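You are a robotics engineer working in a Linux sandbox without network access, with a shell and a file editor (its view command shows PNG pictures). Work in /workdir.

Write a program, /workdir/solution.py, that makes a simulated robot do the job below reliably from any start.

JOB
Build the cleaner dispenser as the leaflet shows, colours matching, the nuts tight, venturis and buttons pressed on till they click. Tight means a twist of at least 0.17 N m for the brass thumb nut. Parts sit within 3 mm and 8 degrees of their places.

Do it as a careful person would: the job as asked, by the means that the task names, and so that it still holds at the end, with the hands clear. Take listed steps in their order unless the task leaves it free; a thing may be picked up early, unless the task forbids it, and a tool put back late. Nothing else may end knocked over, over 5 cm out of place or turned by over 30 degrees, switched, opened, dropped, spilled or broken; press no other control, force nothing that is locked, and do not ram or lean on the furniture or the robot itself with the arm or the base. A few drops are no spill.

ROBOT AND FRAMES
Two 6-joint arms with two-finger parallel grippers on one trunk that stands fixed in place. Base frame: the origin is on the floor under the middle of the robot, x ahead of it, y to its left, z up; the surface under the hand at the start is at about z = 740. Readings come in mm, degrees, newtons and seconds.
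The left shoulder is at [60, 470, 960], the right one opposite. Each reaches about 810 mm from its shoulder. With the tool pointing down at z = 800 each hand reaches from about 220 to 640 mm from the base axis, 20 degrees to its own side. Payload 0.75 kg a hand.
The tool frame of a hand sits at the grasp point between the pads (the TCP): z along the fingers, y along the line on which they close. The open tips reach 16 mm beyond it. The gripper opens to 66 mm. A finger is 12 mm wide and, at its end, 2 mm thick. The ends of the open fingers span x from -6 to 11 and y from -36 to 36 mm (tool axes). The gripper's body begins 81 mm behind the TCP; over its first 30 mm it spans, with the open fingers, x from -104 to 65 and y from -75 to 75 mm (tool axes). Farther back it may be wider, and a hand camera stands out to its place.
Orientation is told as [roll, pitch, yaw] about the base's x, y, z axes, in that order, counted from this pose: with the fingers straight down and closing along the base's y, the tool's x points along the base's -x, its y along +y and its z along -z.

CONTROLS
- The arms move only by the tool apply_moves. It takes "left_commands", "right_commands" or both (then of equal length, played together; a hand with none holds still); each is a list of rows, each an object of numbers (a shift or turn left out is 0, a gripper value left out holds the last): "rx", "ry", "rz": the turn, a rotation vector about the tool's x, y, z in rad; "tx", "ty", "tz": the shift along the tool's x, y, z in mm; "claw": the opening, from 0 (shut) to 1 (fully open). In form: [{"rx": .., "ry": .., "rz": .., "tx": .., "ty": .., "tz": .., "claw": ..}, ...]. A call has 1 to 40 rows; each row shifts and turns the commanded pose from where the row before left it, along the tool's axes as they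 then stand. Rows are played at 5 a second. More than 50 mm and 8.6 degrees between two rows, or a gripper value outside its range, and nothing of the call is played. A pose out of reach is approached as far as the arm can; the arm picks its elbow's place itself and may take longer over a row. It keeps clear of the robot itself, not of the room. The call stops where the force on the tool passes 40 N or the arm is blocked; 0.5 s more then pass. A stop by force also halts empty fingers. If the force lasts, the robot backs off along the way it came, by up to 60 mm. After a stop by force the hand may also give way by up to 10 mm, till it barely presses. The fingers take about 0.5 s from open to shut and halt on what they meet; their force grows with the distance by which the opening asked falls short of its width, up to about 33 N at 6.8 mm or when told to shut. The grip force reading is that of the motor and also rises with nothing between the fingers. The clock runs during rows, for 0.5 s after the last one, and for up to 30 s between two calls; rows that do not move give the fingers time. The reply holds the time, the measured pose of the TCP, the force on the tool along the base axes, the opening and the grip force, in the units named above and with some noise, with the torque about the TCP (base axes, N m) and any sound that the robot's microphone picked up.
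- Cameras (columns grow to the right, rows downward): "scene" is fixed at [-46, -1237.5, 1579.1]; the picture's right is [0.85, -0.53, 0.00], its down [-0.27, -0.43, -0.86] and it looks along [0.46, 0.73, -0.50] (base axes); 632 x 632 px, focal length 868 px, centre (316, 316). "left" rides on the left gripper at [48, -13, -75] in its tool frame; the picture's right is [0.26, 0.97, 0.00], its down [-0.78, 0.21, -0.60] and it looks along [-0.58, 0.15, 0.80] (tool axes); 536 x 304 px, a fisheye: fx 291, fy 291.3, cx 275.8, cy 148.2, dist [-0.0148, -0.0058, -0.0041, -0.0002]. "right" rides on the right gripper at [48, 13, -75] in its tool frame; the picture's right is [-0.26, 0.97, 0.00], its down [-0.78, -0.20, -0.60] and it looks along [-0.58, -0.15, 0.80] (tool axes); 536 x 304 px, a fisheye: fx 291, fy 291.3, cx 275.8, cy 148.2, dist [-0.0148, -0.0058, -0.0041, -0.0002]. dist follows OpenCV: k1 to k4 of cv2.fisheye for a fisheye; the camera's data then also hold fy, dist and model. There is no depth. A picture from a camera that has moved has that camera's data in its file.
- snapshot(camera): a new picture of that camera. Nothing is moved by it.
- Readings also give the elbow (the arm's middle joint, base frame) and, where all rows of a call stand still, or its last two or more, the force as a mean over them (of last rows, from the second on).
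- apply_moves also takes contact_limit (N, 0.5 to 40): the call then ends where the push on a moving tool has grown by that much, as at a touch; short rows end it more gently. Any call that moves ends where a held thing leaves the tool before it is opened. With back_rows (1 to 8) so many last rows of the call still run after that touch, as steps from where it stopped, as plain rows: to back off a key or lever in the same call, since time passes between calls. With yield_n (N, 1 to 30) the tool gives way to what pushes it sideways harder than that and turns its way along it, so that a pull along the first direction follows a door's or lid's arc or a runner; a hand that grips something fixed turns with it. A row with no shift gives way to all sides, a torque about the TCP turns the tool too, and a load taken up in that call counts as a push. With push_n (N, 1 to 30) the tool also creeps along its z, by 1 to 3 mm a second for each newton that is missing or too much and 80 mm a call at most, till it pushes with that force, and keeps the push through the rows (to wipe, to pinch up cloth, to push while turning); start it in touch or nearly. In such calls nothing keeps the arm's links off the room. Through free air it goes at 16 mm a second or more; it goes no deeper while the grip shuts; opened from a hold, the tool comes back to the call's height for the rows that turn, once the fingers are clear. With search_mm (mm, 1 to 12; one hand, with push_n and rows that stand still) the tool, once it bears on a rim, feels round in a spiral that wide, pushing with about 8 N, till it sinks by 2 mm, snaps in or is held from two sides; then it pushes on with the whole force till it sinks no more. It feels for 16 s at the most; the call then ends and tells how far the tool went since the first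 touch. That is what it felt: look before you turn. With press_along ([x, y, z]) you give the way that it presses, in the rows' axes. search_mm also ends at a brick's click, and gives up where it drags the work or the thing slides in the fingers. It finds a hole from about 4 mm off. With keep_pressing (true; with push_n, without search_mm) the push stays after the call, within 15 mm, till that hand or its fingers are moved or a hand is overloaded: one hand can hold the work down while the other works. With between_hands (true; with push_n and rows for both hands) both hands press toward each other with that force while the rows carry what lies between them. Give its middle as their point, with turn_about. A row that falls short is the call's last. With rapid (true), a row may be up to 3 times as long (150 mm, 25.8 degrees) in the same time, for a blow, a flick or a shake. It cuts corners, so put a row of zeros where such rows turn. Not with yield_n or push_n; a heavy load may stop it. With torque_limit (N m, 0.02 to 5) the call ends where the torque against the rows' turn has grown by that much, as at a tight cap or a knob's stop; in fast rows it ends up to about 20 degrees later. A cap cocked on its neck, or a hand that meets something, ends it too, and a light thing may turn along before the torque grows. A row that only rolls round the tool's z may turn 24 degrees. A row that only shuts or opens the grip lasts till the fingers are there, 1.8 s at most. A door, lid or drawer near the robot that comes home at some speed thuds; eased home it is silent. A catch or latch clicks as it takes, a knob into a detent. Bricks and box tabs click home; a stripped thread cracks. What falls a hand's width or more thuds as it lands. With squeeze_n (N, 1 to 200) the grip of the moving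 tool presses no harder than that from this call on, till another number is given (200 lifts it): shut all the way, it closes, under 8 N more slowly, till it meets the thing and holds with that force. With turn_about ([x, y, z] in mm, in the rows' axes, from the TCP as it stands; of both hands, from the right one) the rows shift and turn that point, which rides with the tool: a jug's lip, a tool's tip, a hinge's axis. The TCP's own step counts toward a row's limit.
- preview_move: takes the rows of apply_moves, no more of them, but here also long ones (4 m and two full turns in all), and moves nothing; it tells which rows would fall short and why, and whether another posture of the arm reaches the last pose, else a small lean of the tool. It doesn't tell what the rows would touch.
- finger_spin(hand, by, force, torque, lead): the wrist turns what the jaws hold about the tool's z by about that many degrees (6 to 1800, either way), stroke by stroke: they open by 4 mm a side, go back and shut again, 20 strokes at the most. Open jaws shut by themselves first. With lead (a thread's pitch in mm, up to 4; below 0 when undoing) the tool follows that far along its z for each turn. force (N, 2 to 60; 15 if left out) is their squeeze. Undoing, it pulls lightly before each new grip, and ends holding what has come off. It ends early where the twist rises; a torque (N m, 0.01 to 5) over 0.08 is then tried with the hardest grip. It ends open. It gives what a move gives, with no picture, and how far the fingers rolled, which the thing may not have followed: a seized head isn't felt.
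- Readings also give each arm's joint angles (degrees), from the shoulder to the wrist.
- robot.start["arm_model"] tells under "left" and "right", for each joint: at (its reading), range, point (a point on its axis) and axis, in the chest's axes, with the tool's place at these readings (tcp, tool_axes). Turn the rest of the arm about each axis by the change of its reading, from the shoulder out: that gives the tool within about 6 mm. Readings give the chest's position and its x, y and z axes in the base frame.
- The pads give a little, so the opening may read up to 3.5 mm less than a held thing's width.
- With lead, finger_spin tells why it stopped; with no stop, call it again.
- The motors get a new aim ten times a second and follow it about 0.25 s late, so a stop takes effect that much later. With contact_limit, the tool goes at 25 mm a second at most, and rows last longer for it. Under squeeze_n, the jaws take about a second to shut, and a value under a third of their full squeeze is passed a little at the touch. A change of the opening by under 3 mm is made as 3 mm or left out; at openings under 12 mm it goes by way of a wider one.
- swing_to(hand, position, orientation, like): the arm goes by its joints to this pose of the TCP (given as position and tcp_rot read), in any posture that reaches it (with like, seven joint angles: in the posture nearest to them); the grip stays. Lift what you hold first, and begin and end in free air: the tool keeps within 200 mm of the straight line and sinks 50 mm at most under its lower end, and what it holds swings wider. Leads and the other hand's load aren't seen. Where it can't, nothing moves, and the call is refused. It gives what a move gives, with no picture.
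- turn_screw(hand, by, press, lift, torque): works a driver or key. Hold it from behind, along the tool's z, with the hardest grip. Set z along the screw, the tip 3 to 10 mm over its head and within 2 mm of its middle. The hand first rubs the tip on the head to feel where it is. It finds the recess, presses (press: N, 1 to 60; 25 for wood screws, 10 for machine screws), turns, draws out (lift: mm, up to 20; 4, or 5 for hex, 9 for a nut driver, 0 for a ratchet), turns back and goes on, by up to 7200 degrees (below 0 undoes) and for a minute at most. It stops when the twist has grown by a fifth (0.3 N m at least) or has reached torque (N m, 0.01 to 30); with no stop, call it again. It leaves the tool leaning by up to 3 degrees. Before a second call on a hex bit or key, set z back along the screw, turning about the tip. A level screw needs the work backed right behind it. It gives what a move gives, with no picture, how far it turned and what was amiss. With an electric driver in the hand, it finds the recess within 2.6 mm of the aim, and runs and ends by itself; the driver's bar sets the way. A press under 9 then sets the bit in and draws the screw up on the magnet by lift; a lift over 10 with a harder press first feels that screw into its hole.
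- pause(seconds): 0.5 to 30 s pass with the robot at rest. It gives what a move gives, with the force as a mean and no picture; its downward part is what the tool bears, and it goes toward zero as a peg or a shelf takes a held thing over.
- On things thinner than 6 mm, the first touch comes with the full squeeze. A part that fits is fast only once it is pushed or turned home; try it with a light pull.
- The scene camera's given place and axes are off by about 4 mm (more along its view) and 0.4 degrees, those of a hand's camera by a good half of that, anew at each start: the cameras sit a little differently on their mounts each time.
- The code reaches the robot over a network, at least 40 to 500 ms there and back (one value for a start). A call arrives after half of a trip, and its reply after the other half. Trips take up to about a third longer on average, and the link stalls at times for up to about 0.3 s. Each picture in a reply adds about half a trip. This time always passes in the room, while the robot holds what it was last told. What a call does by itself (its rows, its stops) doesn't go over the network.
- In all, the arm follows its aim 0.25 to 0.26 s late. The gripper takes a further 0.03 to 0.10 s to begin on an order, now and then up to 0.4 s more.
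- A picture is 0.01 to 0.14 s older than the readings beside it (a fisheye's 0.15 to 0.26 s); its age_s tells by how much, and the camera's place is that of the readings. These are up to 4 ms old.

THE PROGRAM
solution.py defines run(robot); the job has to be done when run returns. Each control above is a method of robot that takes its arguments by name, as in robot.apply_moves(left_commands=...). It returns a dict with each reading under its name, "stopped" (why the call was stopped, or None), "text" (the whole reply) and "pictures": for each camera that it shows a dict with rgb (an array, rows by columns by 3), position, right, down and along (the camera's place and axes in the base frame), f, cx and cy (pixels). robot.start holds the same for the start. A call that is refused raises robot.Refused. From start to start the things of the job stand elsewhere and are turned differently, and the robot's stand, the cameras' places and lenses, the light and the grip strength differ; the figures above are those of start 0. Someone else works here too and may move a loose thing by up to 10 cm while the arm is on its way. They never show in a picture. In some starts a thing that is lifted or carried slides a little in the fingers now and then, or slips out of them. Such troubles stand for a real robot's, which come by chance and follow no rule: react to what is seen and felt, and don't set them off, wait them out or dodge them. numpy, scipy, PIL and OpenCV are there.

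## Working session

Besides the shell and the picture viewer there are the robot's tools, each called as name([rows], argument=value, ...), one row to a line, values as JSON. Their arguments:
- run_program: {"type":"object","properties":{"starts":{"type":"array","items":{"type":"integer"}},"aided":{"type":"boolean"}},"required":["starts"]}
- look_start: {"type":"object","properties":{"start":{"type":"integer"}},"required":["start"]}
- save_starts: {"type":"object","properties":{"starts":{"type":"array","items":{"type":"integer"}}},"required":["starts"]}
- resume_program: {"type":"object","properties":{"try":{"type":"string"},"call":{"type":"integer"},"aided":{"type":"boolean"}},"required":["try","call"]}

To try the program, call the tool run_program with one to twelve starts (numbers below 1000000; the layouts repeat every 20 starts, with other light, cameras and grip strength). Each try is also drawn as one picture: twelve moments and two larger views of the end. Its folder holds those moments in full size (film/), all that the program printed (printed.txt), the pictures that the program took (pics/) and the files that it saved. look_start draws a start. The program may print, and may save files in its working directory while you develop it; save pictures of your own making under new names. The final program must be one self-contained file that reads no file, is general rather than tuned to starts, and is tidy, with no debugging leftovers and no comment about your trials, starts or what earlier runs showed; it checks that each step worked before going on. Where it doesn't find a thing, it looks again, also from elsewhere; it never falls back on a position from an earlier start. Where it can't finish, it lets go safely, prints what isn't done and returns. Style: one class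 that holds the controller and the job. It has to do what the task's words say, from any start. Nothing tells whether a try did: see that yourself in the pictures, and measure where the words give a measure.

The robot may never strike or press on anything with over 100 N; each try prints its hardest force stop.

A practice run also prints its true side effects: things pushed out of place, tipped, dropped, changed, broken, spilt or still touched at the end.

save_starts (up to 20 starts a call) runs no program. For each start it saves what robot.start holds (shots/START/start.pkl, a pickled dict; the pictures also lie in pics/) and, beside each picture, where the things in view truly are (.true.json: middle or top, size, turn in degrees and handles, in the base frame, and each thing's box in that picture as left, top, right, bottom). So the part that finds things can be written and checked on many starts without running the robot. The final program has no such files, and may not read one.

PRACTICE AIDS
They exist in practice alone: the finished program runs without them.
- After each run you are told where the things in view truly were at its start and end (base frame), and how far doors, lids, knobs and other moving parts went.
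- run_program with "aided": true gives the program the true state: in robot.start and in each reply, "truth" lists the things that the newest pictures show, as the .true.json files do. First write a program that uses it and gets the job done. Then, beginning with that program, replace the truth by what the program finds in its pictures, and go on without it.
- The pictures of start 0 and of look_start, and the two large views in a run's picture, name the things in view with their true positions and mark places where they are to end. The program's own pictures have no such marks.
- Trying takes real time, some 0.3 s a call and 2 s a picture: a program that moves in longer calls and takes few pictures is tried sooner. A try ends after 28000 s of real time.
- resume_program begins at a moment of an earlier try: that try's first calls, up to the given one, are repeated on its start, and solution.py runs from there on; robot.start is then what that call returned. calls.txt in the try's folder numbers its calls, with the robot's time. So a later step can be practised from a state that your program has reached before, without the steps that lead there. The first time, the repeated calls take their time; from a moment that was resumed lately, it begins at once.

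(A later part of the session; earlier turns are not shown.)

```bash
cd /workdir && cat src/a_geom.py src/b_parts.py
```

```text
from contextlib import suppress
from itertools import combinations, islice, product
from types import SimpleNamespace

import cv2
import numpy as np
from scipy.spatial import cKDTree
from scipy.spatial.transform import Rotation

TABLE = 740.0
UP = np.array([0.0, 0.0, 1.0])
FINGERS_DOWN = np.diag([-1.0, 1.0, -1.0])
PICTURE_NOISE = [0.12, 0.12, 0.12, 0.06, 0.06, 0.06]


# ---------------------------------------------------------------- poses

def turn(vector):
    return cv2.Rodrigues(np.asarray(vector, float))[0]


def turn_vector(rotation):
    return Rotation.from_matrix(rotation).as_rotvec()


def about_z(degrees):
    return turn(UP * np.radians(degrees))


def pose(rotation, position):
    result = np.eye(4)
    result[:3, :3], result[:3, 3] = rotation, position
    return result


def shift(x, y, z):
    return pose(np.eye(3), [x, y, z])


def standing(x, y, yaw, z=TABLE):
    return pose(about_z(yaw), [x, y, z])


def inverse(frame):
    return pose(frame[:3, :3].T, -frame[:3, :3].T @ frame[:3, 3])


def carry(frame, points):
    return np.asarray(points, float) @ frame[:3, :3].T + frame[:3, 3]


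def twist_pose(twist):
    """The pose of a small shift (mm) and turn (rad)."""
    return pose(turn(twist[3:]), twist[:3])


def pose_twist(frame):
    return np.r_[frame[:3, 3], turn_vector(frame[:3, :3])]


def adjoint(frame):
    """Takes a twist from a frame's own axes and origin to those of its parent."""
    rotation = frame[:3, :3]
    result = np.kron(np.eye(2), rotation)
    result[:3, 3:] = np.cross(frame[:3, 3], rotation.T).T
    return result


def tool_axes(angles):
    return Rotation.from_euler("xyz", angles, degrees=True).as_matrix() @ FINGERS_DOWN


def unit(vector):
    vector = np.asarray(vector, float)
    return vector / (np.linalg.norm(vector, axis=-1, keepdims=True) + 1e-12)


def heading(vector):
    return float(np.degrees(np.arctan2(vector[1], vector[0])))


def wrap(degrees, period=360.0):
    return (degrees + period / 2) % period - period / 2


def angle_between(a, b):
    return float(np.degrees(np.arccos(np.clip(unit(a) @ unit(b), -1, 1))))


def is_upright(frame):
    return frame[2, 2] > 0.9


def variances(spread):
    """The covariance of a twist whose parts are unsure by so many mm and degrees."""
    return np.diag(np.r_[spread[:3], np.radians(spread[3:])] ** 2)


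def on_table(points):
    return (points[..., 0] > 190) & (points[..., 0] < 770) & (points[..., 1] > -650) & (points[..., 1] < 450)


# ---------------------------------------------------------------- the parts, in mm, standing on z = 0

COLOURS = {
    "table": (112, 134, 148), "steel": (142, 134, 120), "wall": (95, 90, 85), "stud": (190, 185, 175),
    "grey": (66, 64, 62), "hole": (20, 20, 20), "black": (50, 47, 45), "white": (200, 192, 180),
    "brass": (160, 112, 35), "red": (172, 48, 38), "blue": (48, 82, 150), "green": (52, 120, 60),
    "yellow": (205, 155, 30), "purple": (105, 48, 135), "orange": (200, 85, 28), "wire": (150, 148, 142),
    "port": (95, 88, 80), "knurl": (70, 58, 30), "bore": (62, 48, 20)}
HUES = {"red": -29, "orange": 0, "yellow": 21, "green": 112, "blue": -175, "purple": -111}
CHANNELS = [(-68.0, "red", "yellow"), (0.0, "blue", "purple"), (68.0, "green", "orange")]
STUDS = (-110.0, 110.0)
VALVE_ROW, LABEL_ROW, VENTURI_ROW = 47.0, -69.9, -8.9
PLATE_TOP, VALVE_TOP = 9.0, 41.0


def block(colour, x, y, z, drawn=True):
    return np.mean([x, y, z], 1), np.ptp([x, y, z], axis=1) / 2, (0, 0, 0), colour, drawn


def rod(colour, radius, span, at=(0, 0), axis=2, drawn=True):
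    return (np.insert(np.array(at, float), axis, np.mean(span)), np.insert([radius * 1.0] * 2, axis, np.ptp(span) / 2),
            np.arange(3) != axis, colour, drawn)


def spot(colour, radius, z, at=(0, 0), layer=1):
    return rod(colour, radius, (z, z + 0.02 * layer), at)


def paint_of(colour):
    """The group of colours that a picture tells apart."""
    return "yellow" if colour in ("brass", "knurl", "bore") else colour if colour in HUES else "plain"


def skin_of(centre, half, across, gap):
    """Points on the surface of a piece, about a gap apart."""
    lines = [np.linspace(-1, 1, int(2 * size / gap) + 2) for size in half]
    if not across.any():
        points = np.array(list(product(*lines)))
        return centre + half * points[np.abs(points).max(1) == 1]
    axis = int(np.argmin(across))
    ring = np.linspace(0, 2 * np.pi, max(12, int(6 * half[axis - 1] / gap)), endpoint=False)
    levels = [(1, level) for level in lines[axis]] + [(0.5, -1), (0.5, 1)]
    return centre + half * np.vstack([np.insert(size * np.c_[np.cos(ring), np.sin(ring)], axis, level, 1) for size, level in levels])


def make_solid(pieces):
    centre, half, across, names, drawn = (np.array(column) for column in zip(*pieces))
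    low, high = (centre - half).min(0), (centre + half).max(0)
    across = across.astype(bool)
    shapes = list(zip(centre, half, across))
    skins = [skin_of(*shape, 8 if shape[1][:2].min() > 50 else 4) if shape[1].min() > 0.2 else np.empty((0, 3)) for shape in shapes]
    return SimpleNamespace(centre=centre, half=half, across=across, round=across.any(1), radius=(half * across).max(1),
                           colour=np.array([COLOURS[name] for name in names], float), drawn=drawn,
                           glints="wire" in names,
                           low=low, high=high, middle=(low + high) / 2, extent=np.linalg.norm(high - low) / 2,
                           hulls=[(paint_of(name), skin_of(*shape, 45)) for name, shape in zip(names, shapes)],
                           skin=np.vstack(skins))


def chassis_pieces():
    pieces = [block("steel", (-135, 135), (-83, 87), (6, PLATE_TOP), False),
              block("wall", (-135, 135), (84.5, 87), (PLATE_TOP, 30), False),
              rod("grey", 7.9, (-135.5, 110), (VALVE_ROW, 19), 0), rod("brass", 11, (-151, -135.5), (VALVE_ROW, 19), 0)]
    for x, colour, _ in CHANNELS:
        at = (x, VALVE_ROW)
        pieces += [rod("grey", 19, (PLATE_TOP, VALVE_TOP), at), spot(colour, 18.5, VALVE_TOP, at),
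                   spot("grey", 14.6, VALVE_TOP, at, 2), spot("hole", 12.5, VALVE_TOP, at, 3),
                   block(colour, (x - 28.65, x + 28.65), (LABEL_ROW - 9, LABEL_ROW + 9), (PLATE_TOP, PLATE_TOP + 0.05))]
        for (y, gap), side in product(((11.2, 7.6), (-28.7, 6.7)), (-1, 1)):
            pieces.append(block("black", (x + side * gap, x + side * (gap + 3)), (y - 3.25, y + 3.25), (PLATE_TOP, 24)))
    for x in STUDS:
        pieces += [rod("grey", 8.7, (PLATE_TOP, VALVE_TOP), (x, VALVE_ROW)), rod("stud", 2.95, (VALVE_TOP, 60), (x, VALVE_ROW))]
    return pieces


def pieces_of(kind, colour):
    return chassis_pieces() if kind == "chassis" else {
        "venturi": [block(colour, (-9.9, 9.9), (-15.8, 15.8), (0.7, 20)), rod(colour, 8.45, (20, 32)), spot("port", 4.3, 32),
                    rod(colour, 6.95, (15.8, 33.5), (0, 10.5), 1), rod(colour, 5.8, (-47, -15.8), (0, 10.5), 1)],
        "tip": [rod(colour, 3.9, (0, 12)), rod(colour, 7.5, (12.2, 22)), rod(colour, 3.9, (22, 31))],
        "piston": [rod(colour, 12, (0.5, 18.5)), rod(colour, 4.8, (18.5, 59.3))],
        "seated piston": [spot(colour, 11.5, 21.1), rod(colour, 4.8, (21.1, 59.3))],
        "cover": [block(colour, (-125.8, 125.8), (-25.9, 25.9), (0, 14.5))]
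                 + [spot("hole", 5.5, 14.5, (x, 0)) for x, _, _ in CHANNELS] + [spot("hole", 3.45, 14.5, (x, 0)) for x in STUDS],
        "nut": [rod("knurl", 6.5, (0, 4), drawn=False), rod("knurl", 11.9, (4, 13.6), drawn=False), spot(colour, 12, 13.6),
                spot("bore", 3.5, 13.6, layer=2)],
        "spring": [rod(colour, 8.2, (0, 21.5))],
        "button": [rod(colour, 15, (0.5, 8)), rod(colour, 15.35, (8, 16.6))],
        "rack": [block(colour, (-60, 60), (-18, 18), (0, 15))]}[kind]


def lying(degrees, axis, height):
    return pose(turn(np.eye(3)[axis] * np.radians(degrees)), height * UP)


def make_things(first_slot):
    valves = [colour for _, colour, _ in CHANNELS]
    stock = {"chassis": ["steel"], "rack": ["black"], "cover": ["black"], "venturi": ["white"] * 3, "piston": valves,
             "tip": [tip for _, _, tip in CHANNELS], "nut": ["brass"] * 2, "spring": ["wire"] * 3, "button": valves}
    things = [SimpleNamespace(kind=kind, colour=colour, solid=make_solid(pieces_of(kind, colour)), holder=None, frame=None,
                              last=None, seated=False, fitted=False) for kind, colours in stock.items() for colour in colours]
    for number, thing in enumerate(things):
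        thing.slot = first_slot + 6 * number
    return things


ROUND_KINDS = ("tip", "piston", "nut", "spring", "button")
TUMBLED = {
    "venturi": [lying(90, 1, 10), lying(-90, 1, 10)], "tip": [lying(90, 1, 7.5)], "piston": [lying(90, 1, 12)],
    "spring": [lying(90, 1, 8.2)], "button": [lying(90, 1, 15.3), lying(180, 1, 17.5)],
    "nut": [lying(90, 1, 12), lying(180, 1, 14)]}


def table_spread(thing, frame):
    """How unsure the pose of a thing is that has just been found, or let go, on the table."""
    if is_upright(frame):
        return [3, 3, 1.5 if thing.kind == "tip" else 0.15, 0.1, 0.1, 0.1 if thing.kind in ROUND_KINDS else 5]
    return [3, 3, 1.5, 7, 7, 8]


FINGER_CONTOUR = [(16.92, 19.7, -25), (8.64, 0.37, 17.6), (-1.35, 0, 16.55), (-21.53, 5.54, -40)]
FINGER_HULLS = [
    FINGER_CONTOUR + [(-25, 7, -60), (19.6, 26, -40), (19.6, 5, -39), (10, 12, -70)],
    [(x, y, z) for y in (5, 25) for x, z in ((20, -39), (26, -42), (29.5, -48), (29, -54), (21, -60), (19, -80), (0, -80))]]


# How high each part sits on the chassis, and how high it is when it first meets what takes it.
SEATS = {"venturi": (8, 23.5), "tip": (29, 40), "piston": (20, 41), "cover": (31.3, 70), "nut": (46, 63),
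         "spring": (46.3, 79.5), "button": (68, 79.5)}
TRIAL_SHIFTS = [(0, 0), (0, 0), (0, -1.2), (0, 1.2), (1.3, 0), (-1.3, 0)]
PRESSING_FORCES = (10, 17, 23, 28, 32, 42)
LEFT_HAND_KINDS = ("venturi", "tip", "rack", "piston")
BUILD_PLACE, LONGEST_DRAG = (286, -12), 165.0
DRAGGING_FORCES = (1.0, 2.5, 4.0)
THREAD_LENGTH = 7.4
NUT_WIDTH, POST_WIDTH = 24.0, 17.4
LONG_STROKE, SLOW_STROKE = 162.0, 27.0
SNUG, TIGHT, WRIST_FRICTION = 0.17, (0.26, 0.2), 0.11
STEPS = ([("venturi", "white", x) for x, _, _ in CHANNELS] + [("tip", colour, x) for x, _, colour in CHANNELS]
         + [("piston", colour, x) for x, colour, _ in CHANNELS] + [("cover", "black", 0.0)] + [("nut", "brass", x) for x in STUDS]
         + [("spring", "wire", x) for x, _, _ in CHANNELS] + [("button", colour, x) for x, colour, _ in CHANNELS])
```

```bash
cd /workdir && cat src/c_vision.py
```

```text
# ---------------------------------------------------------------- cameras

def make_view(picture):
    """A picture with its lens, ready for measuring."""
    rgb = np.asarray(picture["rgb"], np.float32)
    axes = np.array([picture["right"], picture["down"], picture["along"]], float).T
    view = SimpleNamespace(
        rgb=cv2.GaussianBlur(rgb, (0, 0), 0.6), size=np.array(rgb.shape[1::-1]), dist=picture.get("dist"),
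        focal=np.array([picture["f"], picture.get("fy", picture["f"])], float),
        centre=np.array([picture["cx"], picture["cy"]], float) - 0.5,
        read=pose(Rotation.from_matrix(axes).as_matrix(), picture["position"]),
        hidden=np.zeros(rgb.shape[:2], bool), balance=np.zeros(3))
    return view


def distort(view, angle):
    return angle * (1 + sum(k * angle ** (2 * i + 2) for i, k in enumerate(view.dist)))


def project(view, points):
    points = np.asarray(points, float)
    if view.dist is None:
        return points[..., :2] / np.maximum(points[..., 2:], 1e-6) * view.focal + view.centre
    radius = np.hypot(points[..., 0], points[..., 1]) + 1e-9
    angle = np.minimum(np.arctan2(radius, points[..., 2]), 1.5)
    return points[..., :2] * (distort(view, angle) / radius)[..., None] * view.focal + view.centre


def sight_lines(view, pixels):
    flat = (np.asarray(pixels, float) - view.centre) / view.focal
    radius = np.hypot(flat[..., 0], flat[..., 1]) + 1e-9
    angles = np.linspace(0, 1.5, 600)
    angle = np.arctan(radius) if view.dist is None else np.interp(radius, distort(view, angles), angles)
    return np.concatenate([flat * (np.sin(angle) / radius)[..., None], np.cos(angle)[..., None]], -1)


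def is_shown(view, pixels, border=3):
    inside = np.all((pixels >= border) & (pixels <= view.size - 1 - border), -1)
    at = np.clip(np.round(pixels).astype(int), 0, view.size - 1)
    return inside & ~view.hidden[at[..., 1], at[..., 0]]


def colours_at(image, pixels):
    grid = pixels.reshape(len(pixels), -1, 2).astype(np.float32)
    found = cv2.remap(image, grid, None, cv2.INTER_LINEAR, borderMode=cv2.BORDER_REPLICATE)
    return found.reshape(pixels.shape[:-1] + (3,))


def tone(rgb):
    """Log brightness and two log colour contrasts, which shade hardly changes."""
    rgb = np.maximum(rgb, 0)
    level = rgb.mean(-1, keepdims=True)
    red, green, blue = np.moveaxis(np.log(rgb + 0.15 * level + 6), -1, 0)
    return np.stack([np.log(level[..., 0] + 8), (red - blue) * 0.707, (2 * green - red - blue) * 0.408], -1)


# ---------------------------------------------------------------- solids

def cast(solid, origin, lines):
    """Where lines from one point first meet a solid: distance, piece and normal."""
    offset = (origin - solid.centre)[None]
    reciprocal = 1 / np.where(np.abs(lines) < 1e-9, 1e-9, lines)[:, None]
    middle, spread = -offset * reciprocal, solid.half[None] * np.abs(reciprocal)
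    enter, leave = middle - spread, middle + spread
    enter = np.where(solid.across[None], -np.inf, enter)
    leave = np.where(solid.across[None], np.inf, leave)
    face = enter.argmax(2)
    near, far = enter.max(2), leave.min(2)
    a = lines ** 2 @ solid.across.T + 1e-12
    b = lines @ (offset[0] * solid.across).T
    c = (offset[0] ** 2 * solid.across).sum(1) - solid.radius ** 2
    root = np.sqrt(np.maximum(b * b - a * c, 0))
    on_barrel = solid.round & ((-b - root) / a > near)
    near = np.where(on_barrel, (-b - root) / a, near)
    far = np.where(solid.round, np.minimum(far, (-b + root) / a), far)
    near = np.where((near < far) & (near > 0), near, np.inf)
    piece = near.argmin(1)
    each = np.arange(len(lines))
    distance = near[each, piece]
    radial = (origin + np.minimum(distance, 1e5)[:, None] * lines - solid.centre[piece]) * solid.across[piece]
    flat = -np.eye(3)[face[each, piece]] * np.sign(lines)
    barrel = on_barrel[each, piece]
    return distance, piece * 4 + np.where(barrel, 3, face[each, piece]), np.where(barrel[:, None], unit(radial), flat)


def outline(solid, origin, step):
    """Points on a solid's edges and contours as seen from a point, an angle of step apart."""
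    pieces, spots, tangents = [], [], []
    eye = np.eye(3)
    for index in np.flatnonzero(solid.drawn):
        half, gap = solid.half[index], step * np.linalg.norm(origin - solid.centre[index])
        toward = origin - solid.centre[index]
        lines = []
        if solid.round[index]:
            axis = int(np.argmin(solid.across[index]))
            first, second, radius = (axis + 1) % 3, (axis + 2) % 3, solid.radius[index]
            angles = np.linspace(0, 2 * np.pi, max(8, int(2 * np.pi * radius / gap)), endpoint=False)[:, None]
            for end in (1, -1) if half[axis] > 0.2 else (1 if toward[axis] > 0 else -1,):
                spots.append(np.cos(angles) * eye[first] + np.sin(angles) * eye[second] + end * eye[axis])
                tangents.append(np.cos(angles) * eye[second] - np.sin(angles) * eye[first])
                pieces.append(np.full(len(angles), index))
            away = np.hypot(toward[first], toward[second])
            if away > radius:
                for side in (1, -1):
                    angle = np.arctan2(toward[second], toward[first]) + side * np.arccos(radius / away)
                    lines.append((np.cos(angle) * eye[first] + np.sin(angle) * eye[second], axis))
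        else:
            for axis in range(3):
                first, second = (axis + 1) % 3, (axis + 2) % 3
                for a, b in ((1, 1), (1, -1), (-1, 1), (-1, -1)):
                    facing = a * toward[first] > half[first] or b * toward[second] > half[second]
                    if facing and (half[2] > 0.2 or axis == 2 or (a if first == 2 else b) > 0):
                        lines.append((a * eye[first] + b * eye[second], axis))
        for base, axis in lines:
            count = int(2 * half[axis] / gap + 0.5)
            along = (np.arange(count)[:, None] + 0.5) / max(count, 1) * 2 - 1
            spots.append(base + along * eye[axis])
            tangents.append(np.tile(eye[axis], (count, 1)))
            pieces.append(np.full(count, index))
    return np.concatenate(pieces), np.concatenate(spots), np.concatenate(tangents)


def render(view, bodies, pixels, up):
    """What the pixels should show, given solids and their poses in the camera's frame."""
    lines = sight_lines(view, pixels)
    depth = np.full(len(lines), np.inf)
    label = np.full(len(lines), -1)
    colour = np.tile(np.array(COLOURS["table"], float), (len(lines), 1))
    for number, (solid, frame) in enumerate(bodies):
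        middle = carry(frame, solid.middle)
        near = np.flatnonzero(middle @ middle - np.maximum(lines @ middle, 0) ** 2 < solid.extent ** 2)
        if len(near):
            distance, face, normal = cast(solid, inverse(frame)[:3, 3], lines[near] @ frame[:3, :3])
            front = distance < depth[near]
            light = 0.72 + 0.28 * (not solid.glints) * normal[front] @ (up @ frame[:3, :3])
            near = near[front]
            depth[near], label[near] = distance[front], number * 1000 + face[front]
            colour[near] = solid.colour[face[front] // 4] * light[:, None]
    return depth, label, colour


def edge_points(view, bodies, chosen, up, spacing):
    """The visible edge points of the chosen bodies, with the colours due on their two sides."""
    rows = []
    for number in chosen:
        solid, frame = bodies[number]
        piece, spot, tangent = outline(solid, inverse(frame)[:3, 3], spacing / view.focal[0])
        point = carry(frame, solid.centre[piece] + spot * solid.half[piece])
        rows.append(np.c_[point, tangent @ frame[:3, :3].T, number * 250 + piece])
    rows = np.vstack(rows)
    rows = rows[(rows[:, 2] > 5) & is_shown(view, project(view, rows[:, :3]))]
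    point, pixel = rows[:, :3], project(view, rows[:, :3])
    along = project(view, point + 0.05 * rows[:, 3:6]) - pixel
    normal = unit(along)[:, ::-1] * [1, -1]
    probes = pixel[:, None] + normal[:, None] * np.array([-2.0, -0.2, 0.2, 2.0])[:, None]
    depth, label, colour = render(view, bodies, probes.reshape(-1, 2), up)
    depth, label, colour = depth.reshape(-1, 4), label.reshape(-1, 4), colour.reshape(-1, 4, 3)
    distance = np.linalg.norm(point, axis=1)
    own = (label[:, 1:3] // 4 == rows[:, 6:7]) & (np.abs(depth[:, 1:3] - distance[:, None]) < 3 + 0.02 * distance[:, None])
    due = tone(colour[:, [0, 3]])
    contrast = np.linalg.norm((due[:, 1] - due[:, 0]) * [1, 2, 2], axis=1)
    clean = np.abs(tone(colour[:, 1:3]) - due).max((1, 2)) < 0.2 + 0.15 * contrast
    keep = own.any(1) & (label[:, 1] != label[:, 2]) & (contrast > 0.2) & clean
    is_open, step = label[:, [0, 3]] < 0, colour[:, 3] - colour[:, 0]
    by_hue = is_open.any(1) & bodies[chosen[0]][0].glints
    step[by_hue] -= step[by_hue].mean(1, keepdims=True)
    return SimpleNamespace(point=point[keep], pixel=pixel[keep], normal=normal[keep], due=due[keep],
                           step=unit(step[keep]), open=is_open[keep], by_hue=by_hue[keep])


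def edge_likeness(view, edges, before, after):
    """How well (0 to 1) the tones found on both sides of each edge point fit those that are due."""
    due, open_side = edges.due[:, None], edges.open[:, None]
    found = np.stack([before, after], 2) - view.balance
    slack = 0.11 + 0.22 * np.linalg.norm(due[..., 1:], axis=-1)
    slack = slack + 0.1 * np.linalg.norm(due[:, :, 0, 1:] - due[:, :, 1, 1:], axis=-1)[..., None]
    hue = np.exp(-0.5 * ((found[..., 1:] - due[..., 1:]) ** 2).sum(-1) / slack ** 2)
    hue = np.where(open_side, 0.3 + 0.7 * hue, hue).prod(-1)
    jump, due_jump = found[:, :, 1] - found[:, :, 0], due[:, :, 1] - due[:, :, 0]
    jump[edges.by_hue, :, 0] = due_jump[edges.by_hue, :, 0] = 0
    bright = np.exp(-0.5 * ((jump[..., 0] - due_jump[..., 0]) / (0.3 + 0.45 * np.abs(due_jump[..., 0]))) ** 2)
    weights = np.array([1.0, 4.0, 4.0])
    share = (jump * due_jump) @ weights / (due_jump ** 2 @ weights)
    return hue * bright * np.clip(share * 3, 0, 1)


def best_shifts(view, edges, reach, count):
    """The shifts of the whole outline in the picture that fit best."""
    stride = 2 if reach < 45 else 3
    line = np.arange(-(int(reach) // stride), int(reach) // stride + 1) * stride
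    grid = np.stack(np.meshgrid(line, line), -1).reshape(-1, 2)
    some = slice(None, None, max(1, len(edges.point) // 140))
    edges = SimpleNamespace(**{name: values[some] for name, values in vars(edges).items()})
    places = edges.pixel[:, None] + grid
    tones = tone(view.rgb).astype(np.float32)
    sides = [colours_at(tones, places + side * edges.normal[:, None]) for side in (-2.5, 2.5)]
    likeness = np.where(is_shown(view, places), edge_likeness(view, edges, *sides), 0.1)
    score = likeness.mean(0) * (1 - 0.25 * (grid ** 2).sum(1) / reach ** 2)
    found = []
    for _ in range(count):
        best = grid[score.argmax()]
        if found and score.max() < 0.7 * found[0][1]:
            break
        found.append((best, score.max()))
        score[np.linalg.norm(grid - best, axis=1) < 7] = -1
    return [best for best, _ in found]


def edge_candidates(view, edges, reach):
    """Along each edge point's normal: where the picture has edges, and how well each fits."""
    offsets = np.arange(-reach - 2, reach + 2.1, 0.5)
    places = edges.pixel[:, None] + edges.normal[:, None] * offsets[:, None]
    aside = edges.normal[:, None, ::-1] * [1, -1]
    profile = sum(colours_at(view.rgb, places + k * aside) for k in (-1, 0, 1)) / 3
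    level = (profile * edges.step[:, None]).sum(-1)
    slope = level[:, 2:] - level[:, :-2]
    left, mid, right = slope[:, 2:-4], slope[:, 3:-3], slope[:, 4:-2]
    peak = (mid > left) & (mid >= right) & (mid > 1.2) & is_shown(view, places[:, 4:-4])
    where = offsets[4:-4] + 0.25 * (left - right) / np.minimum(left + right - 2 * mid, -1e-6) * peak
    tones = tone(profile)
    return where, edge_likeness(view, edges, tones[:, :-8], tones[:, 8:]) * peak


def pixel_jacobian(view, points):
    """How pixels move with a twist of the points in the camera's frame."""
    base = project(view, points)
    by_shift = np.stack([(project(view, points + 0.01 * axis) - base) / 0.01 for axis in np.eye(3)], -1)
    return np.concatenate([by_shift, np.cross(points[:, None], by_shift)], -1)


def settle_outline(view, edges_at, prior, twist):
    """Draws an outline onto the picture's edges, from a first twist."""
    weight_of_prior = np.linalg.inv(prior)
    for reach, widths in ((8, (4, 3, 2.2, 1.6)), (5, (2.2, 1.5, 1.1)), (3, (1.2, 0.9, 0.7, 0.7))):
        edges = edges_at(twist_pose(twist))
        if len(edges.point) < 8:
            return None
        where, likeness = edge_candidates(view, edges, reach)
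        slopes = np.einsum("ni,nij->nj", edges.normal, pixel_jacobian(view, edges.point))
        change = np.zeros(6)
        for width in widths:
            miss = where - (slopes @ change)[:, None]
            share = likeness * np.exp(-0.5 * (miss / width) ** 2)
            total = share.sum(1)
            trust = total / (total + 0.1)
            scale = 1 / (max(width, 0.8) ** 2 * max(1.0, np.sqrt(trust.sum() / 12)))
            miss = (share * miss).sum(1) / (total + 1e-9)
            information = scale * slopes.T @ (slopes * trust[:, None])
            pull = scale * slopes.T @ (trust * miss)
            last = np.linalg.solve(information + weight_of_prior, pull - weight_of_prior @ (twist + change))
            change = change + last
        twist = pose_twist(twist_pose(change) @ twist_pose(twist))
    return SimpleNamespace(twist=twist, information=information, pull=pull - information @ last,
                           quality=float(trust.mean()), support=float(trust.sum()), edges=edges, trust=trust,
                           miss=miss + slopes @ (change - last), surprise=float(twist @ weight_of_prior @ twist))


def fit_outline(view, edges_at, prior, tries=2):
    """Finds the twist (camera frame) that lays an outline on the picture; None if it is out of sight."""
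    edges = edges_at(np.eye(4))
    if len(edges.point) < 8:
        return None
    slopes = pixel_jacobian(view, edges.point)
    mean = slopes.mean(0)
    spread = mean @ prior @ mean.T
    reach = min(3 * np.sqrt(np.linalg.eigvalsh(spread)[1]), 75)
    starts = [np.zeros(2)] if reach < 6 else best_shifts(view, edges, reach, tries)
    gain = prior @ mean.T @ np.linalg.inv(spread + np.eye(2))
    results = [settle_outline(view, edges_at, prior, gain @ start) for start in starts]
    results = [result for result in results if result is not None]
    return max(results, key=lambda r: r.quality * r.support ** 0.25 * np.exp(-r.surprise / 200), default=None)


def fit(view, bodies, chosen, up, prior, tries=2):
    """Fits the chosen bodies as one rigid group, the others hiding what they hide."""
    def edges_at(move):
        moved = [(solid, move @ frame if k in chosen else frame) for k, (solid, frame) in enumerate(bodies)]
        return edge_points(view, moved, chosen, up, 4.0)
    return fit_outline(view, edges_at, prior, tries)


def paints_in(view):
    """For each group of colours, the pixels that show it."""
    tones = tone(view.rgb) - view.balance
    warmth, greenness = tones[..., 1] - 0.02, tones[..., 2] - 0.02
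    hue = np.degrees(np.arctan2(greenness, warmth))
    nearest = np.abs(wrap(hue[..., None] - list(HUES.values()))).argmin(-1)
    strength = np.hypot(warmth, greenness)
    paints = {name: (nearest == k) & (strength > (0.42 if name == "blue" else 0.3)) for k, name in enumerate(HUES)}
    plain = (strength < 0.2) & (warmth > -0.11)
    wire = cv2.morphologyEx(plain.astype(np.uint8), cv2.MORPH_CLOSE, np.ones((5, 5), np.uint8)) > 0
    return dict(paints, brass=paints["yellow"], steel=plain, wire=wire,
                white=plain & (tones[..., 0] > 4.5), black=plain & (tones[..., 0] < 4.62))


def silhouette(view, solid, frame, paint=None):
    """The pixels that a solid covers, or those of its pieces of one paint."""
    mask = np.zeros(view.hidden.shape, np.uint8)
    for own, hull in solid.hulls:
        points = carry(frame, hull)
        points = points[points[:, 2] > 5]
        if paint in (None, own) and len(points):
            cv2.fillConvexPoly(mask, cv2.convexHull(np.round(project(view, points) * 4).astype(np.int32)), 1, shift=2)
    return mask


def grown(mask, pixels):
    return cv2.dilate(mask.astype(np.uint8), np.ones((2 * pixels + 1,) * 2, np.uint8)) > 0


def blobs_in(mask, least):
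    """Each patch of a mask, as its own mask and its middle."""
    opened = cv2.morphologyEx(mask.astype(np.uint8), cv2.MORPH_OPEN, np.ones((2, 2), np.uint8))
    count, labels, stats, middles = cv2.connectedComponentsWithStats(opened)
    return [(labels == k, middles[k]) for k in range(1, count) if stats[k, cv2.CC_STAT_AREA] >= least]


def best_overlap(evidence, mask):
    """The shift that lays a mask on the most evidence, and how much that is."""
    left, top, width, height = cv2.boundingRect(mask)
    if not width:
        return np.zeros(2), 0.0
    slack = max(width, height) // 3 + 2
    window = np.pad(evidence, slack)[top:top + height + 2 * slack, left:left + width + 2 * slack]
    _, most, _, at = cv2.minMaxLoc(cv2.matchTemplate(window, np.float32(mask[top:top + height, left:left + width]), cv2.TM_CCORR))
    return np.array(at, float) - slack, most


def finger_points(points, side, opening):
    points = np.array(points, float)
    points[..., 1] = side * (points[..., 1] + opening / 2)
    return points


def finger_edges(view, tool, opening, contour=None):
    """The fingers' own contour, for a pose of the tool in the camera's frame."""
    contour = np.array(FINGER_CONTOUR if contour is None else contour)
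    points, normals = [], []
    for side in (-1, 1):
        corners = carry(tool, finger_points(contour, side, opening))
        for start, end, count in zip(corners, corners[1:], (22, 7, 22)):
            line = start + np.linspace(0.06, 0.94, count)[:, None] * (end - start)
            along = unit(project(view, line + 0.01 * (end - start)) - project(view, line))
            points.append(line)
            normals.append(along[:, ::-1] * [-side, side])
    points, normals = np.vstack(points), np.vstack(normals)
    count = len(points)
    due = tone(np.array([COLOURS["black"], COLOURS["table"]], float))
    return SimpleNamespace(point=points, pixel=project(view, points), normal=normals, due=np.tile(due, (count, 1, 1)),
                           step=np.full((count, 3), 0.577), open=np.tile([False, True], (count, 1)), by_hue=np.zeros(count, bool))


def finger_mask(view, tool, opening):
    mask = np.zeros(view.hidden.shape, np.uint8)
    for side in (-1, 1):
        for hull in FINGER_HULLS:
            corners = carry(tool, finger_points(hull, side, opening))
            between = corners[:, None, None] + np.linspace(0, 0.5, 4)[:, None] * (corners[None] - corners[:, None])[:, :, None]
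            cv2.fillConvexPoly(mask, cv2.convexHull(np.round(project(view, between.reshape(-1, 3))).astype(np.int32)), 1)
    return grown(mask, 2)
```

```bash
cd /workdir && cat src/d_arm.py src/d_grasp.py src/e_core.py
```

```text
# ---------------------------------------------------------------- arms

JOINTS = [0, 1, 3, 4, 5, 6]
STIFFNESS = np.array([43.0, 265.0, 227.0, 10.0, 37.0, 10.4])
FRICTION = np.radians([0.24, 0.8, 0.5, 0.12, 0.15, 0.38])
LEAST_STEP = np.radians([0.04, 0.05, 0.08, 0.1, 0.1, 0.15])
WRIST = 200.0
REACH, ARM_LENGTH, LOWEST_ELBOW = 597.0, 606.0, 79.0
STAND_FRONT, STAND_TOP = 182.0, 900.0
HAND_BOXES = np.array([[(-35, -75, -220), (35, 75, -81)], [(-104, -28, -130), (0, 28, -81)], [(33, -30, -100), (66, 30, -67)]], float)
HAND_CORNERS = np.array([corner for box in HAND_BOXES for corner in product(*box.T)])
HAND_SKIN = np.vstack([skin_of(box.mean(0), np.ptp(box, axis=0) / 2, np.zeros(3, bool), 20) for box in HAND_BOXES])
FULL_OPENING = 66.0
CALIBRATION_VIEWS = [(300, 5, 0, 0), (240, 10, 35, 0), (220, 25, -15, 35), (200, 15, 25, -45), (190, 30, 40, 0)]
OFFSETS, STAND, MOUNT, PLAY = (slice(k, k + 6) for k in (0, 6, 12, 18))
ARM_DOUBT = np.r_[np.radians([1.5, 1.5, 2, 2.5, 2.5, 2.5]), [1.0] * 3, [0.002] * 3,
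                  [1.5, 1.5, 2.5], [0.005] * 3, [0.5] * 3, [0.002] * 3]


def read_pose(reply, hand):
    return pose(tool_axes(reply[hand + "_tcp_rot"]), reply[hand + "_position"])


def make_arm(start, hand, slot):
    model = start["arm_model"][hand]
    chest = np.array([0.0, 0.0, round(start["chest position"][2])])
    points = np.array(model["point"])[JOINTS] + chest
    tool = pose(Rotation.from_matrix(np.transpose(model["tool_axes"])).as_matrix(), model["tcp"] + chest)
    mount = inverse(read_pose(start, hand)) @ make_view(start["pictures"][hand]).read
    home, side = np.radians(model["at"])[JOINTS], 1 if hand == "left" else -1
    return SimpleNamespace(
        hand=hand, side=side, slot=slot, home=home, points=points, axes=unit(np.array(model["axis"])[JOINTS]), home_tool=tool, shoulder=points[1],
        parked=pose(leaning(-20 * side, 0), [320, 430 * side, 950]), mount=mount, offsets=np.zeros(6), stand=np.eye(4), play=np.eye(4),
        angles=home, aim=home, opening=FULL_OPENING, held=None, grasp=None, balance=np.zeros(3),
        lag=np.radians([0, 0.5, 0.1, 0, 0, 0]), friction=FRICTION.copy(), margin=0.0)


def links(arm, angles):
    """The tool's pose, and each joint's axis and a point on it."""
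    frame, axes, points = np.eye(4), np.empty((6, 3)), np.empty((6, 3))
    for k in range(6):
        axes[k], points[k] = frame[:3, :3] @ arm.axes[k], carry(frame, arm.points[k])
        rotation = turn(arm.axes[k] * (angles[k] - arm.home[k]))
        frame = frame @ pose(rotation, arm.points[k] - rotation @ arm.points[k])
    return frame @ arm.home_tool, axes, points


def solve_angles(arm, tool, angles):
    for _ in range(40):
        frame, axes, points = links(arm, angles)
        miss = np.r_[tool[:3, 3] - frame[:3, 3], 300 * turn_vector(tool[:3, :3] @ frame[:3, :3].T)]
        if np.linalg.norm(miss) < 0.003:
            break
        slopes = np.vstack([np.cross(axes, frame[:3, 3] - points).T, 300 * axes.T])
        step = np.linalg.solve(slopes.T @ slopes + 4 * np.eye(6), slopes.T @ miss)
        angles = angles + step * min(1, 0.3 / np.abs(step).max())
    return angles


def joint_sag(arm, angles, force=(0, 0, 0)):
    """How far each joint's aim must lead it to bear the arm and to exert a force at the fingers."""
    tool, axes, points = links(arm, angles)
    loads = [(2, 7.85 * UP, (points[1] + 2 * points[2]) / 3), (3, 7.26 * UP, (points[2] + points[4]) / 2),
             (6, 9.32 * UP, points[5] + tool[:3, :3] @ [-8, 0, -25]), (6, force, carry(tool, [3, 0, 12]))]
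    torque = sum((np.arange(6) < count) * (axes * np.cross(place - points, load)).sum(1) for count, load, place in loads)
    return torque / 1000 / STIFFNESS


def wrist_of(tool):
    return tool[:3, 3] - WRIST * tool[:3, 2]


def stretch(arm, tool):
    return float(np.linalg.norm(wrist_of(tool) - arm.shoulder))


def within_reach(arm, tool):
    """Whether the shoulder's and the wrist's joints allow a pose, and the hand is clear of the robot's stand."""
    outward, length = wrist_of(tool) - arm.shoulder, stretch(arm, tool)
    if length > REACH - 4 - arm.margin:
        return False
    slope, bend = angle_between(outward, UP), np.degrees(np.arccos(length / ARM_LENGTH))
    lean = np.degrees(np.arctan2(tool[:2, 2] @ unit(outward[:2]), -tool[2, 2]))
    corners = carry(tool, HAND_CORNERS)
    return (slope - bend < LOWEST_ELBOW + np.degrees(arm.offsets[1]) - arm.margin / 5 and slope + bend + lean < 168 - arm.margin
            and not ((corners[:, 0] < STAND_FRONT + arm.margin) & (corners[:, 2] < STAND_TOP)).any())


def bearing(arm, point):
    return heading(np.asarray(point)[:2] - arm.shoulder[:2])


def leaning(azimuth, tilt):
    """The tool's axes with the fingers down, leaning by tilt toward azimuth and closing across it."""
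    return about_z(azimuth) @ turn([0, -np.radians(tilt), 0]) @ FINGERS_DOWN


def drawn_in(arm, tool):
    """The pose shifted toward the shoulder, if it is out of reach."""
    outward = wrist_of(tool) - arm.shoulder
    return shift(*-unit(outward) * max(0.0, np.linalg.norm(outward) - REACH - 3)) @ tool


def between(start, end, step, degrees):
    """Poses from start to end, the wrist going straight."""
    rotation = turn_vector(end[:3, :3] @ start[:3, :3].T)
    length = max(np.linalg.norm(end[:3, 3] - start[:3, 3]) / step, np.degrees(np.linalg.norm(rotation)) / degrees)
    path = []
    for share in np.linspace(0, 1, int(length) + 2)[1:]:
        axes = turn(rotation * share) @ start[:3, :3]
        path.append(pose(axes, (1 - share) * wrist_of(start) + share * wrist_of(end) + WRIST * axes[:, 2]))
    return path


def rows_between(start, end):
    step = pose_twist(inverse(start) @ end)
    count = int(max(np.linalg.norm(step[:3]) / 49, np.degrees(np.linalg.norm(step[3:])) / 8.4)) + 1
    return [dict(zip(("tx", "ty", "tz", "rx", "ry", "rz"),
                     map(float, np.r_[turn(-step[3:] * k / count) @ step[:3], step[3:]] / count))) for k in range(count)]


def rows_for(arm, aims, rest):
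    frames = [links(arm, aim)[0] for aim in [arm.aim] + aims]
    return [row for start, end in zip(frames, frames[1:]) for row in rows_between(start, end)] + [{"tx": 0.0} for _ in range(rest)]


def sense_of(travel):
    """Which way each joint slides; 0 where it should stay."""
    return np.sign(travel) * np.clip(np.abs(travel) / LEAST_STEP - 1, 0, 1)


def aim_for(arm, angles, sense, force=(0, 0, 0)):
    return angles + joint_sag(arm, angles, force) + arm.lag + arm.friction * sense


def pressing_aim(arm, angles, force):
    """The aim with which the fingers press down with a force, over and above the joints' friction."""
    load = joint_sag(arm, angles, -1.1 * force * UP) - joint_sag(arm, angles)
    return aim_for(arm, angles, np.clip(load / arm.friction, -1, 1)) + load


def raised(arm, tool, height, at):
    """A pose higher up, leaning out about a point of the tool, so that no joint sticks on the way down."""
    point = carry(tool, at)
    lean = turn(about_z(bearing(arm, point)) @ [0, -np.radians(0.13 * height), 0])
    return pose(lean, point + height * UP - lean @ point) @ tool


def viewpoint(arm, point, distance, tilt=0.0, swerve=0.0, spin=0.0, sight=26.0):
    """A tool pose within reach from which the camera sees a point between the open fingers."""
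    line = np.array([-np.sin(np.radians(sight)), 0, np.cos(np.radians(sight))])
    for farther, lean in product((0, 40, 80, 120), np.arange(tilt, 50, 2.5)):
        axes = leaning(bearing(arm, point) + swerve, lean) @ about_z(spin)
        tool = pose(axes, point - axes @ ((distance + farther) * line + arm.mount[:3, 3] * [1, 0, 1]))
        if within_reach(arm, tool):
            break
    return drawn_in(arm, tool)


def upright_angles(arm, tool):
    """A first guess of the joints for a pose, elbow up and wrist unwound."""
    azimuth = bearing(arm, wrist_of(tool))
    return np.radians([-arm.side * azimuth, 20, 65, 0, 80, arm.side * wrap(heading(tool[:3, 1]) - 90 - azimuth)])


# ---------------------------------------------------------------- grasps

PAD = np.array([3.6, 0.0, 12.0])
ANY_WAY = range(0, 360, 15)
# Where the fingers close on a part: axis, lowest height of the tips, width, azimuths, whether the faces are flat, and a cost.
GRIPS = {
    "chassis": [((x, VALVE_ROW), 28.5, POST_WIDTH, ANY_WAY, False, 0) for x in STUDS],
    "venturi": [((0, 0), 6, 20, (90, 270), True, 0), ((0, 0), 21.5, 17, ANY_WAY, False, 3)],
    "tip": [((0, 0), 13.3, 15, ANY_WAY, False, 0)], "piston": [((0, 0), 36, 9.6, ANY_WAY, False, 0)],
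    "cover": [((0, 0), 2.5, 52, (0, 180), True, 0)], "nut": [((0, 0), 4, NUT_WIDTH, ANY_WAY, False, 0)],
    "spring": [((0, 0), 8, 16.4, ANY_WAY, False, 0)], "button": [((0, 0), 6, 30.7, ANY_WAY, False, 0)]}
# Where they close across a part that has tumbled: height on its axis, and width.
CROSS_GRIPS = {"venturi": (28.5, 17), "tip": (17, 15), "piston": (10, 24), "nut": (8.8, NUT_WIDTH), "spring": (11, 16.4), "button": (9, 30.7)}
ROLL = 80.0
MOST_TILT = {"venturi": 12, "nut": 16, "spring": 24, "button": 24}
# Where the fingertips press on a part: height, opening and azimuths.
PRESS_POINTS = {"venturi": (20, 21.5, (0, 180)), "button": (17.5, 10, ANY_WAY)}
FINGERTIP = np.array([3.6, 0.0, 17.2])


def overhang(axes):
    """How far the fingertips reach below the pads' middle."""
    return -((FINGER_CONTOUR[1:3] - PAD) @ axes[2]).min()


def upright_grasps(kind):
    for (at, low, width, azimuths, flat, cost), tilt in product(GRIPS[kind], range(0, 61, 4)):
        for azimuth in azimuths:
            axes = leaning(azimuth, tilt)
            point = np.r_[at, low + overhang(axes)]
            yield SimpleNamespace(frame=pose(axes, point - axes @ PAD), point=point, width=width, flat=flat, tilt=tilt, cost=cost)


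def cross_grasps(kind, frame):
    height, width = CROSS_GRIPS[kind]
    azimuths = heading(frame[:3, 2]) + np.arange(0, 360, 180 if abs(frame[2, 2]) < 0.7 else 30)
    for azimuth, lean in product(azimuths, range(-44, 49, 4)):
        axes, point = leaning(azimuth, lean), carry(frame, height * UP)
        point[2] = max(point[2], TABLE + 2 + overhang(axes))
        tool = inverse(frame) @ pose(axes, point - axes @ PAD)
        yield SimpleNamespace(frame=tool, point=height * UP, width=width, flat=False, tilt=round(heading(-tool[2, [2, 0]])), cost=0)


def grasps_of(kind, frame):
    """Every pose of the tool on a part, in the part's frame, that is worth trying."""
    return upright_grasps(kind) if is_upright(frame) else cross_grasps(kind, frame)


def room_for(width):
    return min(width + 13, FULL_OPENING)


def hand_gap(points, opening):
    """How near points in the tool's frame come to the hand."""
    x, y, depth = points[:, 0], np.abs(points[:, 1]) - opening / 2, 17.3 - points[:, 2]
    finger = np.max([-depth, -y, 0.92 * (y - 2.5 - 0.43 * depth), y - 27, 0.94 * (-x - 1.5 - 0.357 * depth),
                     x - 8.8 - 0.2 * depth - 8 * (depth > 55), np.abs(x) - 30], 0)
    boxes = np.maximum(HAND_BOXES[:, :1] - points, points - HAND_BOXES[:, 1:]).max(2)
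    return min(finger.min(), boxes.min())


def obstacle(solid, frame):
    """A solid's surface points, its middle and its size."""
    return carry(frame, solid.skin), carry(frame, solid.middle), solid.extent


def box_gap(points, solid):
    """How far points in a solid's frame lie outside the box around it."""
    return np.linalg.norm(np.maximum(np.maximum(solid.low - points, points - solid.high), 0), axis=-1).min()


def lowest_point(tool, opening):
    tips = [finger_points(FINGER_CONTOUR, side, opening) for side in (-1, 1)]
    return carry(tool, np.vstack(tips + [HAND_CORNERS]))[:, 2].min()


def strain(arm, tool):
    """How awkward a pose is for an arm; infinite if it is out of reach."""
    twisted = abs(wrap(heading(tool[:3, 1]) - 90 - bearing(arm, wrist_of(tool))))
    tilt = angle_between(tool[:3, 2], -UP)
    if not within_reach(arm, tool) or twisted > 130 or tilt > 62:
        return np.inf
    return (tilt / 15) ** 2 + (twisted / 50) ** 2 + max(0.0, stretch(arm, tool) - REACH + 14) / 10


def hover_over(tool):
    return shift(0, 0, 16) @ tool @ shift(0, 0, -26)


def alike(thing, frame):
    """The poses in which a thing looks as it does in this one."""
    turns = ANY_WAY if thing.kind in ROUND_KINDS else (0, 180) if thing.kind == "cover" else (0,)
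    return [frame @ pose(about_z(degrees), [0, 0, 0]) for degrees in turns]


def levelled(frame, height=TABLE):
    return standing(*frame[:2, 3], heading(frame[:3, 0]), height)


def resting(solid, axes, point, over):
    """The pose of a solid, turned like this, that touches the table with one of its points over a spot."""
    return pose(axes, np.r_[over[:2] - (axes @ point)[:2], TABLE - (solid.skin @ axes[2]).min()])


def partway(start, goal, share):
    """The pose of a thing that slides over the table, after a share of its way."""
    yaw = heading(start[:3, 0])
    return standing(*start[:2, 3] + share * (goal - start)[:2, 3], yaw + share * wrap(heading(goal[:3, 0]) - yaw))


def slide_between(start, goal):
    """How far a thing has to slide, its turn counted in."""
    return float(np.linalg.norm(pose_twist(inverse(goal) @ start) * [1, 1, 0, 0, 0, 70]))


def swept(points, start, goal):
    """Where the points of a thing pass as it slides to a goal."""
    return np.vstack([carry(partway(start, goal, share), points) for share in np.linspace(0, 1, 16)])


def suits_fitting(arm, thing, grasp):
    """Whether a part that is held like this can be set in truly and pressed."""
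    return abs(grasp.tilt) <= MOST_TILT.get(thing.kind, 60) and (grasp.flat or thing.kind != "venturi")


def suits_dragging(arm, thing, grasp):
    """Whether the hand stays over its own half of the chassis."""
    return (arm.side * carry(grasp.frame, HAND_CORNERS)[:, 0] < -25).all()


class Assembler:
    """Drives both arms, keeps track of the parts and builds the dispenser."""

    def __init__(self, robot):
        self.robot = robot
        self.arms = [make_arm(robot.start, hand, 24 * k) for k, hand in enumerate(("left", "right"))]
        self.left, self.right = self.arms
        self.things = make_things(2 * len(ARM_DOUBT))
        self.chassis, self.rack, self.cover = self.things[:3]
        self.doubt = np.diag(np.r_[ARM_DOUBT, ARM_DOUBT, np.zeros(6 * len(self.things))] ** 2)
        self.heard = ""
        self.upset = False
        self.take_readings(robot.start)

    # ------------------------------------------------------------ moving

    def call(self, control, **arguments):
        try:
            reply = getattr(self.robot, control)(**arguments)
        except self.robot.Refused as refusal:
            raise RuntimeError(f"{control} was refused: {refusal}") from refusal
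        self.heard += reply["text"]
        self.take_readings(reply)
        return reply

    def take_readings(self, reply):
        for arm in self.arms:
            if arm.hand + "_position" in reply:
                near = np.radians(reply[arm.hand + "_joint angles"])[JOINTS]
                self.note_angles(arm, solve_angles(arm, read_pose(reply, arm.hand), near))
                arm.opening, arm.torque = reply[arm.hand + "_gripper_width"], reply[arm.hand + "_torque"]

    def note_angles(self, arm, angles):
        """What was learnt about the arm's play holds less, the farther the arm has gone since."""
        kept = np.exp(-max(0.0, np.linalg.norm((angles - arm.angles) * [1, 0.6, 0.4, 0.5, 0.5, 0.4]) - 0.002) / 0.5)
        play = np.arange(len(self.doubt))[arm.slot:][PLAY]
        self.doubt[play] *= kept
        self.doubt[:, play] *= kept
        self.doubt[play, play] += (1 - kept ** 2) * ARM_DOUBT[PLAY] ** 2
        arm.play, arm.angles = twist_pose(kept * pose_twist(arm.play)), angles

    def tool(self, arm):
        """Where the tool truly is."""
        return arm.stand @ links(arm, arm.angles + arm.offsets)[0] @ arm.play

    def angles_for(self, arm, tool, near):
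        goal = drawn_in(arm, inverse(arm.stand) @ tool @ inverse(arm.play))
        return solve_angles(arm, goal, near + arm.offsets) - arm.offsets

    def swing(self, arm, aim, wait=True):
        """Gives the joints an aim outright, which is more exact than rows are."""
        frame = links(arm, aim)[0]
        angles = Rotation.from_matrix(frame[:3, :3] @ FINGERS_DOWN).as_euler("xyz", degrees=True)
        try:
            stopped = self.call("swing_to", hand=arm.hand, position=frame[:3, 3].tolist(), orientation=angles.tolist(),
                                like=np.insert(np.degrees(aim), 2, 0).tolist())["stopped"]
        except RuntimeError:
            return self.play_aims(arm, [aim], rest=3)
        if wait:
            self.call("pause", seconds=0.5)
        arm.aim = arm.angles if stopped else aim
        return stopped

    def play_aims(self, arm, aims, rest=1, opening=None, **options):
        """Plays joint aims as rows. Tells why the call stopped, or None."""
        rows = rows_for(arm, aims, rest)
        if opening is not None:
            rows[0]["claw"] = float(np.clip(opening / FULL_OPENING, 0, 1))
        for first in range(0, len(rows), 40):
            reply = self.call("apply_moves", **{arm.hand + "_commands": rows[first:first + 40]}, **options)
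            if reply["stopped"] or "out of reach" in reply["text"]:
                arm.aim = arm.angles
                return reply["stopped"] or "out of reach"
        arm.aim = aims[-1] if aims else arm.aim
        return None

    def play_together(self, aims):
        """Plays joint aims for both arms at once."""
        rows = [rows_for(arm, own, 8) for arm, own in zip(self.arms, aims)]
        left, right = map(list, zip(*zip(*rows)))
        reply = self.call("apply_moves", left_commands=left, right_commands=right)
        stopped = reply["stopped"] or "out of reach" in reply["text"]
        for arm, own in zip(self.arms, aims):
            arm.aim = arm.angles if stopped else own[-1]
        return stopped

    def glide(self, arm, *waypoints, step=30.0, force=(0, 0, 0), **options):
        """Takes the tool through true poses, leading each joint by its sag, its friction and the force to exert."""
        corners, angles, aims = (self.tool(arm),) + waypoints, arm.angles, []
        paths = [between(start, end, step, 7.0) for start, end in zip(corners, corners[1:])]
        paths[-1][-1:] = between(([corners[-2]] + paths[-1])[-2], corners[-1], step / 3, 2.5)
        for path in paths:
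            steps = [angles]
            for tool in path:
                steps.append(self.angles_for(arm, tool, steps[-1]))
            for k, angles in enumerate(steps):
                sense = sense_of(steps[min(k + 2, len(path))] - steps[max(0, min(k - 1, len(path) - 3))])
                aims.append(aim_for(arm, angles, sense, force) if k else aim_for(arm, angles, 0.7 * sense))
        return self.play_aims(arm, aims, **options)

    def settle(self, arm, goal, learning=0.0):
        """Goes a short way to a true pose; in free air, the lag of the joints is learnt from what is missed."""
        before, angles = arm.angles, self.angles_for(arm, goal, arm.angles)
        stopped = self.swing(arm, aim_for(arm, angles, sense_of(angles - before)))
        if not stopped and np.abs(angles - arm.angles).max() < np.radians(3):
            slid = np.sign(arm.angles - before) * (np.abs(arm.angles - before) > LEAST_STEP)
            lead = arm.aim - aim_for(arm, arm.angles, slid)
            unexplained = learning * (lead - np.clip(lead, -arm.friction, arm.friction) * (slid == 0))
            arm.lag = arm.lag + 0.9 * unexplained
            arm.friction = np.clip(arm.friction + 0.1 * unexplained * slid, 0.6 * FRICTION, 1.6 * FRICTION)
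        return stopped

    def miss(self, arm, goal, at):
        return carry(goal, at) - carry(self.tool(arm), at)

    def lead_in(self, arm, goal, at):
        """The pose from which every joint slides to the goal."""
        angles = self.angles_for(arm, raised(arm, goal, 10, at), upright_angles(arm, goal)) + np.radians([0.4, 0, 0, 0.45, 0, 0.6])
        return arm.stand @ links(arm, angles + arm.offsets)[0] @ arm.play

    def align(self, arm, goal, at, within):
        """Comes down to a pose again and again, till a point of the tool is where it should be."""
        for attempt in range(6):
            start = self.lead_in(arm, goal, at)
            if np.linalg.norm(self.miss(arm, start, at)) > 16:
                self.insist(self.glide(arm, start))
            else:
                angles = self.angles_for(arm, start, arm.angles)
                self.insist(self.swing(arm, aim_for(arm, angles, sense_of(angles - arm.angles)), wait=False))
            self.insist(self.settle(arm, goal, learning=0.5))
            if np.linalg.norm(self.miss(arm, goal, at) * [1, 1, 0.5]) <= within * (1 + 0.15 * attempt):
                break

    def relax(self, arm):
        """Takes all push off the tool."""
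        self.swing(arm, aim_for(arm, arm.angles, 0))

    def set_fingers(self, arm, opening, **options):
        return self.play_aims(arm, [], rest=4, opening=opening, **options)
```

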